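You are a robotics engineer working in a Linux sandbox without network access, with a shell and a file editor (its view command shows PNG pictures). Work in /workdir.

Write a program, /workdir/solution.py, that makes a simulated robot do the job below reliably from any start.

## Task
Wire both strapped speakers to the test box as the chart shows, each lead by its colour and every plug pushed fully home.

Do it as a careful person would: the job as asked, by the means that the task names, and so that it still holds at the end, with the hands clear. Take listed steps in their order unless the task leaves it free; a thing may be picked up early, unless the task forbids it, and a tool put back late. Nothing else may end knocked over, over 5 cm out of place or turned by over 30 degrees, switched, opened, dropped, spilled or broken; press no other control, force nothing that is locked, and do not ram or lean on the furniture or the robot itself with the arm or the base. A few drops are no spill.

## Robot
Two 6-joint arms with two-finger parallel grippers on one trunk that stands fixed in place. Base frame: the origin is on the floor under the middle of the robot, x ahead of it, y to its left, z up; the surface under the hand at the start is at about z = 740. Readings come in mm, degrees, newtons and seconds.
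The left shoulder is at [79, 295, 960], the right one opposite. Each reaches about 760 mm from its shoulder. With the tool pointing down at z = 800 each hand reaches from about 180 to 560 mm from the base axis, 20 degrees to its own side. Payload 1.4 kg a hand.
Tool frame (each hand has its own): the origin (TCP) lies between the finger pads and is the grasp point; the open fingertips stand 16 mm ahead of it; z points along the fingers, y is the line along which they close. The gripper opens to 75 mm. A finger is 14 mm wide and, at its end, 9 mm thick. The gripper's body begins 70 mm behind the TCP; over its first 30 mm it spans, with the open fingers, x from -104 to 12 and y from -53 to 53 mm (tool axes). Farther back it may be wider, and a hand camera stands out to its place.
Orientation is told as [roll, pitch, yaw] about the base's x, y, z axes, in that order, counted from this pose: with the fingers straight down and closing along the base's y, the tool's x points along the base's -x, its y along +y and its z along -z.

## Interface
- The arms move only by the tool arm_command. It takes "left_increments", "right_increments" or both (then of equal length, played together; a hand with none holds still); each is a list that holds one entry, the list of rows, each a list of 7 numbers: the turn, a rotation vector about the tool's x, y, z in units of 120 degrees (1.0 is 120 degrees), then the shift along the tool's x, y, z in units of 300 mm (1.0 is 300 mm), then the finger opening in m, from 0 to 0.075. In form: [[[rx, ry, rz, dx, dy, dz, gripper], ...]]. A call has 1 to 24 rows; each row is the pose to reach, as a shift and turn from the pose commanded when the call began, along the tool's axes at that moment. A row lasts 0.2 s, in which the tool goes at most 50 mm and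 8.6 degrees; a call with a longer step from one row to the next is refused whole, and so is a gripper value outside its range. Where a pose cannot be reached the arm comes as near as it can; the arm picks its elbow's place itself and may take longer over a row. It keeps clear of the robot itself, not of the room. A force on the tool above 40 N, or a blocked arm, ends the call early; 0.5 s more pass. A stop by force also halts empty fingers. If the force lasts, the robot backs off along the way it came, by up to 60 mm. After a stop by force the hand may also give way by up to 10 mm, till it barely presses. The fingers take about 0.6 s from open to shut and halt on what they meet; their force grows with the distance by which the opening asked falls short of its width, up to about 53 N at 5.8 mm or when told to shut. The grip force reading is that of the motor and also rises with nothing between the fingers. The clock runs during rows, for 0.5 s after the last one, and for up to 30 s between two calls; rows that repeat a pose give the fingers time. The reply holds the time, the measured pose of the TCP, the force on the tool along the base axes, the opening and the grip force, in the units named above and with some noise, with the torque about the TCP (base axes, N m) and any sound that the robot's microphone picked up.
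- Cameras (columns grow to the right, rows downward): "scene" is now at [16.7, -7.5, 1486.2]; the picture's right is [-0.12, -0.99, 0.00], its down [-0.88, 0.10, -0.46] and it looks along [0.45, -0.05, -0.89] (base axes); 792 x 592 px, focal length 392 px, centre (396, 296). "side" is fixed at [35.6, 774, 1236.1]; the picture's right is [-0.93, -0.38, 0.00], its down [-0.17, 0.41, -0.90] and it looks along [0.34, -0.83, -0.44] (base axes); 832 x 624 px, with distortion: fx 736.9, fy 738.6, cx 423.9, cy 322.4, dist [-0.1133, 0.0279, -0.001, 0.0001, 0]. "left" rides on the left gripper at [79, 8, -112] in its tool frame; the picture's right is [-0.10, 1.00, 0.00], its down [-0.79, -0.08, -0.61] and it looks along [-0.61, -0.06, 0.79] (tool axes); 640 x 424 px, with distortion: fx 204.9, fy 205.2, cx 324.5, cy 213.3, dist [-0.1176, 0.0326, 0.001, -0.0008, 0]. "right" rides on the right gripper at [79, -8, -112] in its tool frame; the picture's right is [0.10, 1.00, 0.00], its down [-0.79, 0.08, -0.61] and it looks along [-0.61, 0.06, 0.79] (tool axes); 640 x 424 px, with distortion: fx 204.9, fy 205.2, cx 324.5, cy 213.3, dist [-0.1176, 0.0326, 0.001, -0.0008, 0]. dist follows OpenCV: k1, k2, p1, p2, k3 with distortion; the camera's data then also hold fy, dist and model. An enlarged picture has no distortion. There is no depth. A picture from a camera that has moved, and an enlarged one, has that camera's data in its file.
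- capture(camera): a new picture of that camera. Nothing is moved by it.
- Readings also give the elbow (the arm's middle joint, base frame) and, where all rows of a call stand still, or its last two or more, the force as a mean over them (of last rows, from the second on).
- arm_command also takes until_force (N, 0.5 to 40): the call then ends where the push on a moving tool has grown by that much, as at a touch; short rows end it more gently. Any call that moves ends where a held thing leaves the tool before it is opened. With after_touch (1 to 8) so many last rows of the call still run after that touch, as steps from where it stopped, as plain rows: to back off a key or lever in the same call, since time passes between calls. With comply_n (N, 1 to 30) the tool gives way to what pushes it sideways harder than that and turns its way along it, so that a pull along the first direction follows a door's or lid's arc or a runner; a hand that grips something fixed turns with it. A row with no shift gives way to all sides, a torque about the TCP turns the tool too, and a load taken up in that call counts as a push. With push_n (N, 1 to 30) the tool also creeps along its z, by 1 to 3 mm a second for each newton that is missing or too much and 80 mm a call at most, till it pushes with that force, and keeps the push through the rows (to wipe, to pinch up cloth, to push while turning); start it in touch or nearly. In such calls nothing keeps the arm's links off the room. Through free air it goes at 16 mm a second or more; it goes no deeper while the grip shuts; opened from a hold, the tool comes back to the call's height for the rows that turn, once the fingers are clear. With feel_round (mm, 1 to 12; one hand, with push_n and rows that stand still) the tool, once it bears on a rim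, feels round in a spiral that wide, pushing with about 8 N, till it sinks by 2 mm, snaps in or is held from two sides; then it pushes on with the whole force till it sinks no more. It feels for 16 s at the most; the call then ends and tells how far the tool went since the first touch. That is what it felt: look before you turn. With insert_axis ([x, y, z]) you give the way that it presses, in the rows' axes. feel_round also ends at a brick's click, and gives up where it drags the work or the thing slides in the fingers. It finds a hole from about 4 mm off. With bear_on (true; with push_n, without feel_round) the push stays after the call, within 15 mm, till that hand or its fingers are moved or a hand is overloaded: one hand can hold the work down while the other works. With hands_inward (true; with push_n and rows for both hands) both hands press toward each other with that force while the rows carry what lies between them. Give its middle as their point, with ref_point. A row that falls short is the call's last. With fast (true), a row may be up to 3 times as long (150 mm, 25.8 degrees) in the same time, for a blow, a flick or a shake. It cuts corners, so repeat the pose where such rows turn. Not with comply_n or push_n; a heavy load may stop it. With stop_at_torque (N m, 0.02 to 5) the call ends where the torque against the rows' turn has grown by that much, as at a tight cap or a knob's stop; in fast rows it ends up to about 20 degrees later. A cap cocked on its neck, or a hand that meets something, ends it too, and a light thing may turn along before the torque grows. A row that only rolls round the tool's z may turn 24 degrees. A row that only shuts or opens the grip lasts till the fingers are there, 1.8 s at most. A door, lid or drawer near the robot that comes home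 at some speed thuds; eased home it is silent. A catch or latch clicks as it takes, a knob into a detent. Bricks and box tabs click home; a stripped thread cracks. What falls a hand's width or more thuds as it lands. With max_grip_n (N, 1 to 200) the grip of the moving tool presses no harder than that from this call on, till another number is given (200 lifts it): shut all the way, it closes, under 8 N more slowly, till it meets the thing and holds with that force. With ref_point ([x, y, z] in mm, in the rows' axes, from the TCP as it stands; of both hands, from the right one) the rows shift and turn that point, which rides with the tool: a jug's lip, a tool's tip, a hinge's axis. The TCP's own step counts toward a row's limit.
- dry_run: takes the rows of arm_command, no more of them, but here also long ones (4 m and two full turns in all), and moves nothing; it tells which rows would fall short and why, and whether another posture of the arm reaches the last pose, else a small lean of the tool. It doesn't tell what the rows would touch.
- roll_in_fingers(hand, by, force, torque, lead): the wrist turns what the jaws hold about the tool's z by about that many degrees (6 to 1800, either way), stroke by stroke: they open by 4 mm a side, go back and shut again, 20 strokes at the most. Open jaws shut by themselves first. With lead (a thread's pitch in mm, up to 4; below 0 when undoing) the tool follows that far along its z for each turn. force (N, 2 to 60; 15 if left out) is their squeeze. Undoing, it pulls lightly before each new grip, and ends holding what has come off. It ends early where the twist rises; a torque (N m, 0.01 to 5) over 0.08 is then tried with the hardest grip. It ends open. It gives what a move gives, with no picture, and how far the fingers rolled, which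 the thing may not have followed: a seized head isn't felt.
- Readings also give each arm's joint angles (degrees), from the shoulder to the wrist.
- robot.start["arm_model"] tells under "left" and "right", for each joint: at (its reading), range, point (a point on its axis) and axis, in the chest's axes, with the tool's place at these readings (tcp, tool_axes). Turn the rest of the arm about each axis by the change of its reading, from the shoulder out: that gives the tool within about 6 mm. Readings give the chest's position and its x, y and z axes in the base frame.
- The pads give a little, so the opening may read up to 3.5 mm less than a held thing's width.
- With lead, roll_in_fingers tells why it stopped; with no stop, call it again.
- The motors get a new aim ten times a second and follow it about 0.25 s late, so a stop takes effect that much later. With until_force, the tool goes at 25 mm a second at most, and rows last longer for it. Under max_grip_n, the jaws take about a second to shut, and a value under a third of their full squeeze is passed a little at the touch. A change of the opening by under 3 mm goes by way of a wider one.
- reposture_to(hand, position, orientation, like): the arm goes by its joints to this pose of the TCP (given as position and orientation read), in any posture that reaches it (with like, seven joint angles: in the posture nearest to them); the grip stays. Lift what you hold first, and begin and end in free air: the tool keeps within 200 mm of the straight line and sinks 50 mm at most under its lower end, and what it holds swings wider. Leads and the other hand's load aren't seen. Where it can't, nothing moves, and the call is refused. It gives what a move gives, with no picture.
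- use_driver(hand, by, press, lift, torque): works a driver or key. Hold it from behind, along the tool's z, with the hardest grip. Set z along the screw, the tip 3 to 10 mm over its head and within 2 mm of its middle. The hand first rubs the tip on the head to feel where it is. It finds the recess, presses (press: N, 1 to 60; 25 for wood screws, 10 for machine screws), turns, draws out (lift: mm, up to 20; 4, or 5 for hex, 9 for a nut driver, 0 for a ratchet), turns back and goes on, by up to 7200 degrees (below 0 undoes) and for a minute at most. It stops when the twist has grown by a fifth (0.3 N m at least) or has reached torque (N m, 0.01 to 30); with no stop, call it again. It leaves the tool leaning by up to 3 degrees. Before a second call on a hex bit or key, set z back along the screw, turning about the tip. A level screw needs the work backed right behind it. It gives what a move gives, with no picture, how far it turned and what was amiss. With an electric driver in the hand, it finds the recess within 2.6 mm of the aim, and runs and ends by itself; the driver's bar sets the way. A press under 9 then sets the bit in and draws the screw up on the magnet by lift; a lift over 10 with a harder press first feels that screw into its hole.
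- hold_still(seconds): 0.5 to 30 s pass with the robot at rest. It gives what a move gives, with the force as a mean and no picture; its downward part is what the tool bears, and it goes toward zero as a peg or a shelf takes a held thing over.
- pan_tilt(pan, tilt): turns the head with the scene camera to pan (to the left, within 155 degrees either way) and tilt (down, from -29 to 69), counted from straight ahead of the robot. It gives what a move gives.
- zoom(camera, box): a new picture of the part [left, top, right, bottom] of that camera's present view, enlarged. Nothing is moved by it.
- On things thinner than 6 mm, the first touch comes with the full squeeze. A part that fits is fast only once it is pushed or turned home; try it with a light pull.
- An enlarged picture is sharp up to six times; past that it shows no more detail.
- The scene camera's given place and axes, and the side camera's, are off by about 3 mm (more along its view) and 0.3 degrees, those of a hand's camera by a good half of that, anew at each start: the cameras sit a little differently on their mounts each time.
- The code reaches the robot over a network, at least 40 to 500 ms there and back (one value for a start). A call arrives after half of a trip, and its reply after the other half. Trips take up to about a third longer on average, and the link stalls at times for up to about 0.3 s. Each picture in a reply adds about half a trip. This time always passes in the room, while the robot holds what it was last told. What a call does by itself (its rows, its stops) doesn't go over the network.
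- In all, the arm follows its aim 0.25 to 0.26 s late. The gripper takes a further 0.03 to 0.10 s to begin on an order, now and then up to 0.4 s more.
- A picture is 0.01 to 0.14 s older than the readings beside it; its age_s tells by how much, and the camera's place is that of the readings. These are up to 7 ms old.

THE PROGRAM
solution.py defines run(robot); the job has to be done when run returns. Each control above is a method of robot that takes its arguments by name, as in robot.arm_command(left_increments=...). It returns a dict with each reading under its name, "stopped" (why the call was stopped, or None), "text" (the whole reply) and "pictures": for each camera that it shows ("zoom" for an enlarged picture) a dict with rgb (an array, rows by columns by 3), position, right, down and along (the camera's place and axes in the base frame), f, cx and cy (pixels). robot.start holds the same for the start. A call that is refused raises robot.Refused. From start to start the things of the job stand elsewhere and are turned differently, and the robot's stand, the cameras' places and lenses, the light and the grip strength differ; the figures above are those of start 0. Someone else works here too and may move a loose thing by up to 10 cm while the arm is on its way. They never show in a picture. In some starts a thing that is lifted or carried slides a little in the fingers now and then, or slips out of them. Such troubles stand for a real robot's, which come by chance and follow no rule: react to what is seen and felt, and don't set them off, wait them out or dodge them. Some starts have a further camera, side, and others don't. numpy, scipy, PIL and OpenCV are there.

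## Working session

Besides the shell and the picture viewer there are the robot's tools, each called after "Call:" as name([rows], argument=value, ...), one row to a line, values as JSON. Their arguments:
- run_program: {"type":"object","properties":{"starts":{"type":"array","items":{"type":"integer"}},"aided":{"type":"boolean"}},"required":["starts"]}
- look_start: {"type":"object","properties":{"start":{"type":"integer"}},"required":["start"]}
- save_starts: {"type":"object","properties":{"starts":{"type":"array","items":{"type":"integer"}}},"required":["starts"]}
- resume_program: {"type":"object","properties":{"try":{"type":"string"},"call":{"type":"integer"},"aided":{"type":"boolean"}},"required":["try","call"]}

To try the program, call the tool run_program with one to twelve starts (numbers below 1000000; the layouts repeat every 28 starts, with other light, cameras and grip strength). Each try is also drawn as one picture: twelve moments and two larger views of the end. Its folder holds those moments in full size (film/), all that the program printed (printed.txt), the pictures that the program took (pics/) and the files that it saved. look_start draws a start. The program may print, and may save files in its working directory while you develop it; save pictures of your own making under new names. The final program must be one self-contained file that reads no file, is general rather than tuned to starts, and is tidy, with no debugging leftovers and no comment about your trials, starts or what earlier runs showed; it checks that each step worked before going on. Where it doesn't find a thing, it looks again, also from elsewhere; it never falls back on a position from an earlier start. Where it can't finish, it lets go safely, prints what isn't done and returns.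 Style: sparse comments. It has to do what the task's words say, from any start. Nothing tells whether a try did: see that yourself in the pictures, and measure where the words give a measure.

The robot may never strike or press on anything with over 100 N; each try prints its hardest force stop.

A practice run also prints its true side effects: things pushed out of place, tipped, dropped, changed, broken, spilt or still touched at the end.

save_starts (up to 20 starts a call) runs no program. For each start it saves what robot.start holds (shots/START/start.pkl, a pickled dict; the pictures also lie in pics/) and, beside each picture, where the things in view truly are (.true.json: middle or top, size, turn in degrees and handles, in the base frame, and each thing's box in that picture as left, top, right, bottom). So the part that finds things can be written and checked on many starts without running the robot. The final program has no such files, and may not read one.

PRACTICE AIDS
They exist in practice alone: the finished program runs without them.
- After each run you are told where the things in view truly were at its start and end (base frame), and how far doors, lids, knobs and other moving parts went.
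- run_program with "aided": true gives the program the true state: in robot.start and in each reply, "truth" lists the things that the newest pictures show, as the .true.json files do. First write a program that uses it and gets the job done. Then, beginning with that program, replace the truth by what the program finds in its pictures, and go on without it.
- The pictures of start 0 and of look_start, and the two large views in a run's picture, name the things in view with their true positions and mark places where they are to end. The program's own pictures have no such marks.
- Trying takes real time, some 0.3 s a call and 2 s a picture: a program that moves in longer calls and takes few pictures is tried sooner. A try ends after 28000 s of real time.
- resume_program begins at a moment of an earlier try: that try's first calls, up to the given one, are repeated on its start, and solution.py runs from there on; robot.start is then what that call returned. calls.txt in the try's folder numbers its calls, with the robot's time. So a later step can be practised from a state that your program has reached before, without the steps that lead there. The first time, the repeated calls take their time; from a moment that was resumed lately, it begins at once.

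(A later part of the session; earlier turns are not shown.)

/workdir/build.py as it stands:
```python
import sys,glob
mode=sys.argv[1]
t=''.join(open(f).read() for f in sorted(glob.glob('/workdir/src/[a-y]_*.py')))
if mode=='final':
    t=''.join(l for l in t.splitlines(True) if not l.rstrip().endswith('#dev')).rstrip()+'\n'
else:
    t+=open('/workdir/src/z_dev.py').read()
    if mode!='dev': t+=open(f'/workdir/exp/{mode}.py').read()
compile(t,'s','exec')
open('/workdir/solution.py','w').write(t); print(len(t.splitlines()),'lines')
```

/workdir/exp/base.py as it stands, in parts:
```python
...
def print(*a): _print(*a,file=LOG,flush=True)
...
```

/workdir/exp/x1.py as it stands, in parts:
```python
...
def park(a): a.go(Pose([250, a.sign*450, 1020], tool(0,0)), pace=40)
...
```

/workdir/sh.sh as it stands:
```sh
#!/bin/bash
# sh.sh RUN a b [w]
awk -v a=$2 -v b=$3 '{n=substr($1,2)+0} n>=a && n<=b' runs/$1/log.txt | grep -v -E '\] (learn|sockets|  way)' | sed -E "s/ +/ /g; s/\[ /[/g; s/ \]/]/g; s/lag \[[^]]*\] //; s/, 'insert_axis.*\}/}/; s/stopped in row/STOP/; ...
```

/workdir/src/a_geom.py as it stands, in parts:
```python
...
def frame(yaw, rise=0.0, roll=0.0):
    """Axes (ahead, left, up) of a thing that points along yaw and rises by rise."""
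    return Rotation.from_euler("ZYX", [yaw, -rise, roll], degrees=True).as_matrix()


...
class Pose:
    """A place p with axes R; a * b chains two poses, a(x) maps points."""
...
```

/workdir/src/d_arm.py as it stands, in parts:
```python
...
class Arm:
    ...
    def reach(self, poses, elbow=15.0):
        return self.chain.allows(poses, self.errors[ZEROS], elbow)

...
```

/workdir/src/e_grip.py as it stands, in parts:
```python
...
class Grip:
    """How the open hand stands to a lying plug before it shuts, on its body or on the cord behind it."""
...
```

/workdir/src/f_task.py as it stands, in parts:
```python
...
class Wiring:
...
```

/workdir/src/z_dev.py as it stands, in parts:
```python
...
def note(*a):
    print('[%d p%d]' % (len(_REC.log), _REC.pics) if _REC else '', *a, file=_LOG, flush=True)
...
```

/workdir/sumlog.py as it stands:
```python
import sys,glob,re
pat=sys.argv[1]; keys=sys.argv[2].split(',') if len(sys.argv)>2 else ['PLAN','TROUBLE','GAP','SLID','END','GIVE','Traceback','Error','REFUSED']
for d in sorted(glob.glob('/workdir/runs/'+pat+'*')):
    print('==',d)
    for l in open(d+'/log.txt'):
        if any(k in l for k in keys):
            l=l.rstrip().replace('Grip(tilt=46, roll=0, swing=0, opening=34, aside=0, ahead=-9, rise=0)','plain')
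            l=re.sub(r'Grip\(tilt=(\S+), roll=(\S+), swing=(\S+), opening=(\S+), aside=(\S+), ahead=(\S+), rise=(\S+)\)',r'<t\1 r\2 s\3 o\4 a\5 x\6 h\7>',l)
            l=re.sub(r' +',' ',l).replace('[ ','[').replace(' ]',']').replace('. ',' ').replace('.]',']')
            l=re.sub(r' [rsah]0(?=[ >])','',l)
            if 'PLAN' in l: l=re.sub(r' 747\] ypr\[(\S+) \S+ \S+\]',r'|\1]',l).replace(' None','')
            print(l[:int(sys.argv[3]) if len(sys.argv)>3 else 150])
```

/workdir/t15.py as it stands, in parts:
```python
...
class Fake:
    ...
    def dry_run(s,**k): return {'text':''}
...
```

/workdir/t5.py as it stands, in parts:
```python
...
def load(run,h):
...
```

Call:
run_program(starts=[85,30,59,6,63,9,10,12,69,16,73,77])

```text
start 85: the program ran to its end; ended at 977 s after 837 calls; force stops 1, the hardest at 40 N; side effects: none; picture: runs/021_start85/film.png
truly, at the start (base frame, mm): green audio lead middle [337.0, -103.0, 744.0]; green audio plug middle [222.0, 20.0, 747.0], turned 117.0 degrees; green audio plug middle [259.0, 44.0, 747.0], turned 165.0 degrees; blue audio lead middle [260.0, 239.0, 743.0]; blue audio plug middle [344.0, 87.0, 747.0], turned 128.0 degrees; blue audio plug middle [379.0, 113.0, 747.0], turned -35.0 degrees; red power lead middle [297.0, 270.0, 743.0]; red power plug middle [242.0, 99.0, 747.0], turned -101.0 degrees; red power plug middle [289.0, 109.0, 747.0], turned -93.0 degrees; yellow power lead middle [281.0, -196.0, 743.0]; yellow power plug middle [278.0, -25.0, 747.0], turned 89.0 degrees; yellow power plug middle [321.0, -29.0, 747.0], turned 132.0 degrees; wiring chart middle [701.0, 75.0, 873.0], turned -93.0 degrees
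truly, at the end (base frame, mm): green audio lead middle [360.0, 108.0, 773.0]; green audio plug middle [438.0, 343.0, 788.0], turned 79.0 degrees; green audio plug middle [437.0, 75.0, 788.0], turned 47.0 degrees; blue audio lead middle [316.0, 9.0, 761.0]; blue audio plug middle [438.0, -205.0, 788.0], turned 131.0 degrees; blue audio plug middle [438.0, 165.0, 788.0], turned -141.0 degrees; red power lead middle [298.0, 110.0, 758.0]; red power plug middle [436.0, 15.0, 788.0], turned -122.0 degrees; red power plug middle [436.0, 287.0, 788.0], turned 96.0 degrees; yellow power lead middle [332.0, -92.0, 766.0]; yellow power plug middle [436.0, -75.0, 788.0], turned -65.0 degrees; yellow power plug middle [436.0, -264.0, 788.0], turned 84.0 degrees
Trying again: another lead hung on the green plug
Trying again: another lead hung on the green plug
Trying again: another lead hung on the green plug
All eight plugs are home.

start 30: the program ran to its end; ended at 1059 s after 635 calls; force stops 0; side effects: none; picture: runs/021_start30/film.png
truly, at the start (base frame, mm): green audio lead middle [297.0, -203.0, 743.0]; green audio plug middle [259.0, -33.0, 747.0], turned -50.0 degrees; green audio plug middle [302.0, -29.0, 747.0], turned -50.0 degrees; blue audio lead middle [431.0, 296.0, 743.0]; blue audio plug middle [415.0, 123.0, 747.0], turned -55.0 degrees; blue audio plug middle [459.0, 124.0, 747.0], turned -58.0 degrees; red power lead middle [331.0, 198.0, 743.0]; red power plug middle [319.0, 51.0, 747.0], turned 0.0 degrees; red power plug middle [358.0, 29.0, 747.0], turned 73.0 degrees; yellow power lead middle [404.0, -206.0, 743.0]; yellow power plug middle [374.0, -51.0, 747.0], turned 155.0 degrees; yellow power plug middle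 [414.0, -32.0, 747.0], turned 113.0 degrees
truly, at the end (base frame, mm): green audio lead middle [359.0, 94.0, 761.0]; green audio plug middle [488.0, 293.0, 788.0], turned -75.0 degrees; green audio plug middle [488.0, 25.0, 788.0], turned -53.0 degrees; blue audio lead middle [372.0, -45.0, 764.0]; blue audio plug middle [488.0, 115.0, 788.0], turned -128.0 degrees; blue audio plug middle [488.0, -255.0, 788.0], turned -91.0 degrees; red power lead middle [348.0, 63.0, 759.0]; red power plug middle [485.0, -34.0, 788.0], turned 42.0 degrees; red power plug middle [486.0, 237.0, 788.0], turned -124.0 degrees; yellow power lead middle [351.0, -240.0, 757.0]; yellow power plug middle [485.0, -315.0, 788.0], turned 157.0 degrees; yellow power plug middle [486.0, -125.0, 788.0], turned 109.0 degrees; radio module middle [-25.0, 680.0, 760.0], turned 0.0 degrees
Trying again: the fingers shut to 17.4 mm, not on the blue plug
Trying again: the fingers shut to 18.0 mm, not on the blue plug
Trying again: the fingers shut to 17.7 mm, not on the blue plug
All eight plugs are home.

start 59: the program ran to its end; ended at 1072 s after 1152 calls; force stops 0; side effects: none; picture: runs/021_start59/film.png
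truly, at the start (base frame, mm): green audio lead middle [287.0, -249.0, 744.0]; green audio plug middle [226.0, -85.0, 747.0], turned 163.0 degrees; green audio plug middle [270.0, -78.0, 747.0], turned -135.0 degrees; blue audio lead middle [362.0, 235.0, 743.0]; blue audio plug middle [342.0, 77.0, 747.0], turned -69.0 degrees; blue audio plug middle [382.0, 60.0, 747.0], turned 87.0 degrees; red power lead middle [238.0, 328.0, 743.0]; red power plug middle [182.0, 166.0, 747.0], turned 39.0 degrees; red power plug middle [225.0, 157.0, 747.0], turned 38.0 degrees; yellow power lead middle [308.0, -278.0, 744.0]; yellow power plug middle [342.0, -111.0, 747.0], turned -179.0 degrees; yellow power plug middle [382.0, -124.0, 747.0], turned 128.0 degrees
truly, at the end (base frame, mm): green audio lead middle [340.0, 119.0, 767.0]; green audio plug middle [438.0, 343.0, 788.0], turned 39.0 degrees; green audio plug middle [438.0, 75.0, 788.0], turned -40.0 degrees; blue audio lead middle [335.0, -14.0, 759.0]; blue audio plug middle [438.0, 165.0, 788.0], turned -105.0 degrees; blue audio plug middle [438.0, -205.0, 788.0], turned 104.0 degrees; red power lead middle [239.0, 325.0, 769.0]; red power plug middle [182.0, 175.0, 747.0], turned -28.0 degrees; red power plug middle [436.0, 287.0, 788.0], turned 124.0 degrees; yellow power lead middle [332.0, -81.0, 765.0]; yellow power plug middle [436.0, -75.0, 788.0], turned -71.0 degrees; yellow power plug middle [436.0, -264.0, 788.0], turned 80.0 degrees
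Trying again: the left arm finds no way
Trying again: another lead hung on the red plug
Trying again: another lead hung on the red plug
Trying again: the left arm's joints don't go that far
Not done: red in 5 V

start 6: the program ran to its end; ended at 745 s after 688 calls; force stops 0; side effects: none; picture: runs/021_start6/film.png
truly, at the start (base frame, mm): green audio lead middle [192.0, -178.0, 723.0]; green audio plug middle [269.0, -27.0, 747.0], turned -118.0 degrees; green audio plug middle [305.0, -53.0, 747.0], turned -64.0 degrees; blue audio lead middle [456.0, 256.0, 743.0]; blue audio plug middle [425.0, 85.0, 747.0], turned -60.0 degrees; blue audio plug middle [469.0, 82.0, 747.0], turned -63.0 degrees; red power lead middle [196.0, 354.0, 730.0]; red power plug middle [253.0, 194.0, 747.0], turned -126.0 degrees; red power plug middle [292.0, 215.0, 747.0], turned -149.0 degrees; yellow power lead middle [411.0, -199.0, 743.0]; yellow power plug middle [411.0, -39.0, 747.0], turned 134.0 degrees; yellow power plug middle [454.0, -30.0, 747.0], turned 101.0 degrees
truly, at the end (base frame, mm): green audio lead middle [332.0, 188.0, 759.0]; green audio plug middle [488.0, 343.0, 788.0], turned -50.0 degrees; green audio plug middle [488.0, 75.0, 788.0], turned 16.0 degrees; blue audio lead middle [373.0, -17.0, 763.0]; blue audio plug middle [488.0, 165.0, 788.0], turned -142.0 degrees; blue audio plug middle [488.0, -205.0, 788.0], turned -174.0 degrees; red power lead middle [334.0, 168.0, 756.0]; red power plug middle [486.0, 15.0, 788.0], turned 86.0 degrees; red power plug middle [486.0, 287.0, 788.0], turned -161.0 degrees; yellow power lead middle [347.0, -189.0, 756.0]; yellow power plug middle [486.0, -265.0, 788.0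], turned -148.0 degrees; yellow power plug middle [486.0, -75.0, 788.0], turned -124.0 degrees
All eight plugs are home.

start 63: the program ran to its end; ended at 1427 s after 1104 calls; force stops 0; side effects: none; picture: runs/021_start63/film.png
truly, at the start (base frame, mm): green audio lead middle [226.0, -333.0, 743.0]; green audio plug middle [211.0, -159.0, 747.0], turned -91.0 degrees; green audio plug middle [255.0, -162.0, 747.0], turned -91.0 degrees; blue audio lead middle [416.0, 146.0, 777.0]; blue audio plug middle [336.0, 11.0, 747.0], turned 109.0 degrees; blue audio plug middle [373.0, -14.0, 747.0], turned 72.0 degrees; red power lead middle [286.0, 188.0, 743.0]; red power plug middle [191.0, 45.0, 747.0], turned 24.0 degrees; red power plug middle [231.0, 26.0, 747.0], turned 23.0 degrees; yellow power lead middle [229.0, -217.0, 743.0]; yellow power plug middle [253.0, -47.0, 747.0], turned 0.0 degrees; yellow power plug middle [296.0, -58.0, 747.0], turned 40.0 degrees; wiring chart middle [705.0, -147.0, 873.0], turned -90.0 degrees
truly, at the end (base frame, mm): green audio lead middle [330.0, 30.0, 761.0]; green audio plug middle [438.0, 243.0, 788.0], turned 35.0 degrees; green audio plug middle [438.0, -25.0, 788.0], turned -64.0 degrees; blue audio lead middle [345.0, -113.0, 770.0]; blue audio plug middle [438.0, 65.0, 788.0], turned 90.0 degrees; blue audio plug middle [438.0, -305.0, 788.0], turned -126.0 degrees; red power lead middle [285.0, 53.0, 757.0]; red power plug middle [435.0, -85.0, 787.0], turned -149.0 degrees; red power plug middle [436.0, 187.0, 788.0], turned -129.0 degrees; yellow power lead middle [329.0, -183.0, 760.0]; yellow power plug middle [436.0, -365.0, 788.0], turned 54.0 degrees; yellow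 power plug middle [436.0, -175.0, 788.0], turned -16.0 degrees; radio module middle [-75.0, 630.0, 760.0], turned 0.0 degrees
All eight plugs are home.

start 9: the program ran to its end; ended at 886 s after 693 calls; force stops 0; side effects: none; picture: runs/021_start9/film.png
truly, at the start (base frame, mm): green audio lead middle [232.0, -322.0, 707.0]; green audio plug middle [310.0, -178.0, 747.0], turned -127.0 degrees; green audio plug middle [343.0, -207.0, 747.0], turned -128.0 degrees; blue audio lead middle [360.0, 125.0, 744.0]; blue audio plug middle [422.0, -37.0, 747.0], turned 121.0 degrees; blue audio plug middle [460.0, -18.0, 747.0], turned -62.0 degrees; red power lead middle [408.0, 156.0, 743.0]; red power plug middle [322.0, 5.0, 747.0], turned 61.0 degrees; red power plug middle [370.0, -7.0, 747.0], turned -118.0 degrees; yellow power lead middle [482.0, -289.0, 743.0]; yellow power plug middle [457.0, -146.0, 747.0], turned -176.0 degrees; yellow power plug middle [493.0, -119.0, 747.0], turned 120.0 degrees
truly, at the end (base frame, mm): green audio lead middle [395.0, 104.0, 761.0]; green audio plug middle [538.0, -25.0, 788.0], turned -78.0 degrees; green audio plug middle [538.0, 243.0, 788.0], turned 77.0 degrees; blue audio lead middle [448.0, -89.0, 765.0]; blue audio plug middle [538.0, -305.0, 788.0], turned 109.0 degrees; blue audio plug middle [538.0, 65.0, 788.0], turned -98.0 degrees; red power lead middle [418.0, 65.0, 764.0]; red power plug middle [536.0, -84.0, 788.0], turned -103.0 degrees; red power plug middle [536.0, 187.0, 788.0], turned 59.0 degrees; yellow power lead middle [392.0, -264.0, 757.0]; yellow power plug middle [535.0, -175.0, 788.0], turned -121.0 degrees; yellow power plug middle [536.0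, -365.0, 788.0], turned 83.0 degrees; radio module middle [25.0, 630.0, 760.0], turned 0.0 degrees
All eight plugs are home.

start 10: the program ran to its end; ended at 758 s after 558 calls; force stops 0; side effects: none; picture: runs/021_start10/film.png
truly, at the start (base frame, mm): green audio lead middle [345.0, -263.0, 744.0]; green audio plug middle [269.0, -108.0, 747.0], turned -68.0 degrees; green audio plug middle [307.0, -96.0, 747.0], turned -86.0 degrees; blue audio lead middle [266.0, 273.0, 742.0]; blue audio plug middle [352.0, 122.0, 747.0], turned -127.0 degrees; blue audio plug middle [388.0, 149.0, 747.0], turned -144.0 degrees; red power lead middle [231.0, 179.0, 742.0]; red power plug middle [269.0, 11.0, 747.0], turned -164.0 degrees; red power plug middle [310.0, 26.0, 747.0], turned -176.0 degrees; yellow power lead middle [299.0, -192.0, 743.0]; yellow power plug middle [374.0, -38.0, 747.0], turned 68.0 degrees; yellow power plug middle [411.0, -62.0, 747.0], turned 87.0 degrees
truly, at the end (base frame, mm): green audio lead middle [420.0, 111.0, 781.0]; green audio plug middle [488.0, 343.0, 788.0], turned -84.0 degrees; green audio plug middle [488.0, 75.0, 788.0], turned -81.0 degrees; blue audio lead middle [373.0, 18.0, 760.0]; blue audio plug middle [488.0, -205.0, 788.0], turned -76.0 degrees; blue audio plug middle [488.0, 165.0, 788.0], turned 132.0 degrees; red power lead middle [387.0, 98.0, 764.0]; red power plug middle [486.0, 287.0, 788.0], turned 170.0 degrees; red power plug middle [486.0, 15.0, 788.0], turned -137.0 degrees; yellow power lead middle [407.0, -70.0, 779.0]; yellow power plug middle [486.0, -75.0, 788.0], turned -44.0 degrees; yellow power plug middle [485.0, -263.0, 788.0], turned -51.0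 degrees
Trying again: the fingers shut to 1.3 mm, not on the blue plug
All eight plugs are home.

start 12: the program ran to its end; ended at 625 s after 513 calls; force stops 1, the hardest at 40 N; side effects: none; picture: runs/021_start12/film.png
truly, at the start (base frame, mm): green audio lead middle [391.0, -194.0, 744.0]; green audio plug middle [304.0, -38.0, 747.0], turned -178.0 degrees; green audio plug middle [346.0, -32.0, 747.0], turned -114.0 degrees; blue audio lead middle [373.0, 225.0, 743.0]; blue audio plug middle [442.0, 66.0, 747.0], turned -51.0 degrees; blue audio plug middle [480.0, 88.0, 747.0], turned 116.0 degrees; red power lead middle [263.0, 371.0, 739.0]; red power plug middle [327.0, 213.0, 747.0], turned -141.0 degrees; red power plug middle [366.0, 234.0, 747.0], turned -131.0 degrees; yellow power lead middle [427.0, -201.0, 743.0]; yellow power plug middle [409.0, -33.0, 747.0], turned -46.0 degrees; yellow power plug middle [451.0, -30.0, 747.0], turned 47.0 degrees
truly, at the end (base frame, mm): green audio lead middle [419.0, 132.0, 763.0]; green audio plug middle [538.0, 343.0, 788.0], turned -76.0 degrees; green audio plug middle [538.0, 75.0, 788.0], turned -86.0 degrees; blue audio lead middle [410.0, 6.0, 761.0]; blue audio plug middle [538.0, -205.0, 788.0], turned 83.0 degrees; blue audio plug middle [538.0, 165.0, 788.0], turned -134.0 degrees; red power lead middle [400.0, 152.0, 758.0]; red power plug middle [536.0, 287.0, 787.0], turned 174.0 degrees; red power plug middle [536.0, 15.0, 788.0], turned -112.0 degrees; yellow power lead middle [408.0, -108.0, 763.0]; yellow power plug middle [536.0, -75.0, 788.0], turned -103.0 degrees; yellow power plug middle [535.0, -264.0, 788.0], turned 174.0 degrees
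All eight plugs are home.

start 69: the program ran to its end; ended at 1332 s after 1024 calls; force stops 1, the hardest at 40 N; side effects: none; picture: runs/021_start69/film.png
truly, at the start (base frame, mm): green audio lead middle [339.0, -278.0, 743.0]; green audio plug middle [291.0, -111.0, 747.0], turned -56.0 degrees; green audio plug middle [335.0, -104.0, 747.0], turned -47.0 degrees; blue audio lead middle [391.0, 220.0, 743.0]; blue audio plug middle [340.0, 58.0, 747.0], turned 77.0 degrees; blue audio plug middle [383.0, 47.0, 747.0], turned 72.0 degrees; red power lead middle [280.0, 325.0, 743.0]; red power plug middle [233.0, 160.0, 747.0], turned 42.0 degrees; red power plug middle [276.0, 153.0, 747.0], turned 41.0 degrees; yellow power lead middle [274.0, -180.0, 743.0]; yellow power plug middle [268.0, -10.0, 747.0], turned 85.0 degrees; yellow power plug middle [311.0, -15.0, 747.0], turned 79.0 degrees
truly, at the end (base frame, mm): green audio lead middle [310.0, 204.0, 764.0]; green audio plug middle [438.0, 343.0, 788.0], turned 112.0 degrees; green audio plug middle [438.0, 75.0, 788.0], turned -90.0 degrees; blue audio lead middle [386.0, 235.0, 749.0]; blue audio plug middle [438.0, 165.0, 788.0], turned -135.0 degrees; blue audio plug middle [383.0, 47.0, 747.0], turned 49.0 degrees; red power lead middle [285.0, 145.0, 756.0]; red power plug middle [436.0, 15.0, 788.0], turned -120.0 degrees; red power plug middle [436.0, 287.0, 788.0], turned 167.0 degrees; yellow power lead middle [274.0, -178.0, 755.0]; yellow power plug middle [436.0, -75.0, 787.0], turned -1.0 degrees; yellow power plug middle [436.0, -265.0, 788.0], turned 28.0 degrees
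Trying again: the green plug doesn't enter HIGH
Trying again: the fingers shut to 17.5 mm, not on the green plug
Trying again: the fingers shut to 17.7 mm, not on the green plug
Trying again: the fingers shut to 17.8 mm, not on the green plug
Trying again: the green plug doesn't enter teal AUX
Trying again: the fingers shut to 1.2 mm, not on the green cord
Not done: blue in black AUX

start 16: the program ran to its end; ended at 983 s after 773 calls; force stops 0; side effects: none; picture: runs/021_start16/film.png
truly, at the start (base frame, mm): green audio lead middle [151.0, -307.0, 732.0]; green audio plug middle [219.0, -149.0, 747.0], turned -71.0 degrees; green audio plug middle [257.0, -172.0, 747.0], turned -34.0 degrees; blue audio lead middle [233.0, 195.0, 743.0]; blue audio plug middle [323.0, 46.0, 747.0], turned 124.0 degrees; blue audio plug middle [358.0, 73.0, 747.0], turned -30.0 degrees; red power lead middle [330.0, 242.0, 744.0]; red power plug middle [229.0, 104.0, 747.0], turned -117.0 degrees; red power plug middle [269.0, 82.0, 747.0], turned -120.0 degrees; yellow power lead middle [309.0, -270.0, 743.0]; yellow power plug middle [323.0, -99.0, 747.0], turned 93.0 degrees; yellow power plug middle [366.0, -108.0, 747.0], turned 123.0 degrees
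truly, at the end (base frame, mm): green audio lead middle [299.0, 110.0, 757.0]; green audio plug middle [438.0, 293.0, 788.0], turned 24.0 degrees; green audio plug middle [438.0, 25.0, 788.0], turned 103.0 degrees; blue audio lead middle [329.0, -27.0, 761.0]; blue audio plug middle [438.0, -255.0, 788.0], turned 97.0 degrees; blue audio plug middle [438.0, 115.0, 788.0], turned -119.0 degrees; red power lead middle [341.0, 60.0, 764.0]; red power plug middle [436.0, 237.0, 788.0], turned 110.0 degrees; red power plug middle [436.0, -35.0, 788.0], turned -107.0 degrees; yellow power lead middle [309.0, -147.0, 758.0]; yellow power plug middle [436.0, -125.0, 788.0], turned 41.0 degrees; yellow power plug middle [436.0, -315.0, 788.0], turned -4.0 degrees
Trying again: the green plug doesn't enter teal AUX
All eight plugs are home.

start 73: the program ran to its end; ended at 659 s after 546 calls; force stops 0; side effects: none; picture: runs/021_start73/film.png
truly, at the start (base frame, mm): green audio lead middle [187.0, -297.0, 743.0]; green audio plug middle [209.0, -118.0, 747.0], turned 76.0 degrees; green audio plug middle [235.0, -140.0, 747.0], turned 66.0 degrees; blue audio lead middle [407.0, 376.0, 743.0]; blue audio plug middle [365.0, 207.0, 747.0], turned -64.0 degrees; blue audio plug middle [408.0, 202.0, 747.0], turned -67.0 degrees; red power lead middle [179.0, 170.0, 741.0]; red power plug middle [261.0, 20.0, 747.0], turned -162.0 degrees; red power plug middle [297.0, 46.0, 747.0], turned -154.0 degrees; yellow power lead middle [294.0, -167.0, 743.0]; yellow power plug middle [360.0, -14.0, 747.0], turned 158.0 degrees; yellow power plug middle [402.0, -29.0, 747.0], turned 83.0 degrees; wiring chart middle [695.0, 72.0, 873.0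], turned -89.0 degrees
truly, at the end (base frame, mm): green audio lead middle [275.0, -103.0, 754.0]; green audio plug middle [190.0, -85.0, 747.0], turned -98.0 degrees; green audio plug middle [438.0, 75.0, 788.0], turned -93.0 degrees; blue audio lead middle [324.0, -18.0, 762.0]; blue audio plug middle [438.0, 165.0, 788.0], turned 106.0 degrees; blue audio plug middle [438.0, -205.0, 788.0], turned 25.0 degrees; red power lead middle [301.0, 150.0, 758.0]; red power plug middle [436.0, 287.0, 788.0], turned 141.0 degrees; red power plug middle [436.0, 15.0, 788.0], turned 150.0 degrees; yellow power lead middle [278.0, -188.0, 755.0]; yellow power plug middle [436.0, -75.0, 788.0], turned -63.0 degrees; yellow power plug middle [436.0, -265.0, 788.0], turned 48.0 degrees
Trying again: the left arm finds no way
Not done: green in teal AUX

start 77: the program ran to its end; ended at 1749 s after 1092 calls; force stops 1, the hardest at 40 N; side effects: none; picture: runs/021_start77/film.png
truly, at the start (base frame, mm): green audio lead middle [414.0, -285.0, 743.0]; green audio plug middle [322.0, -138.0, 747.0], turned -31.0 degrees; green audio plug middle [363.0, -119.0, 747.0], turned -31.0 degrees; blue audio lead middle [455.0, 358.0, 743.0]; blue audio plug middle [416.0, 207.0, 747.0], turned -74.0 degrees; blue audio plug middle [452.0, 182.0, 747.0], turned 79.0 degrees; red power lead middle [363.0, 263.0, 743.0]; red power plug middle [389.0, 102.0, 747.0], turned 79.0 degrees; red power plug middle [433.0, 103.0, 747.0], turned 108.0 degrees; yellow power lead middle [506.0, -74.0, 743.0]; yellow power plug middle [471.0, 85.0, 747.0], turned 111.0 degrees; yellow power plug middle [513.0, 99.0, 747.0], turned 104.0 degrees
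truly, at the end (base frame, mm): green audio lead middle [386.0, 189.0, 756.0]; green audio plug middle [538.0, 343.0, 788.0], turned -60.0 degrees; green audio plug middle [537.0, 75.0, 788.0], turned -83.0 degrees; blue audio lead middle [429.0, -49.0, 761.0]; blue audio plug middle [538.0, -205.0, 788.0], turned -134.0 degrees; blue audio plug middle [538.0, 165.0, 788.0], turned -131.0 degrees; red power lead middle [388.0, 135.0, 757.0]; red power plug middle [536.0, 15.0, 788.0], turned -96.0 degrees; red power plug middle [535.0, 287.0, 788.0], turned -170.0 degrees; yellow power lead middle [451.0, -185.0, 759.0]; yellow power plug middle [536.0, -75.0, 788.0], turned -99.0 degrees; yellow power plug middle [536.0, -264.0, 788.0], turned 89.0 degrees
Trying again: the fingers don't get down to the blue plug
Trying again: the fingers shut to 17.7 mm, not on the blue plug
Trying again: the fingers shut to 17.9 mm, not on the blue plug
Trying again: the fingers shut to 17.3 mm, not on the blue plug
Trying again: the fingers don't get down to the blue plug
Trying again: the fingers shut to 17.7 mm, not on the blue plug
Trying again: the fingers shut to 17.7 mm, not on the blue plug
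Trying again: the fingers shut to 17.5 mm, not on the blue plug
Trying again: the blue cord isn't where it was
Trying again: the fingers don't get down to the blue plug
Trying again: the blue cord isn't where it was
Trying again: the fingers shut to 18.1 mm, not on the blue plug
Trying again: the blue cord isn't where it was
Trying again: the fingers shut to 18.0 mm, not on the blue plug
Trying again: the fingers don't get down to the blue plug
All eight plugs are home.
```

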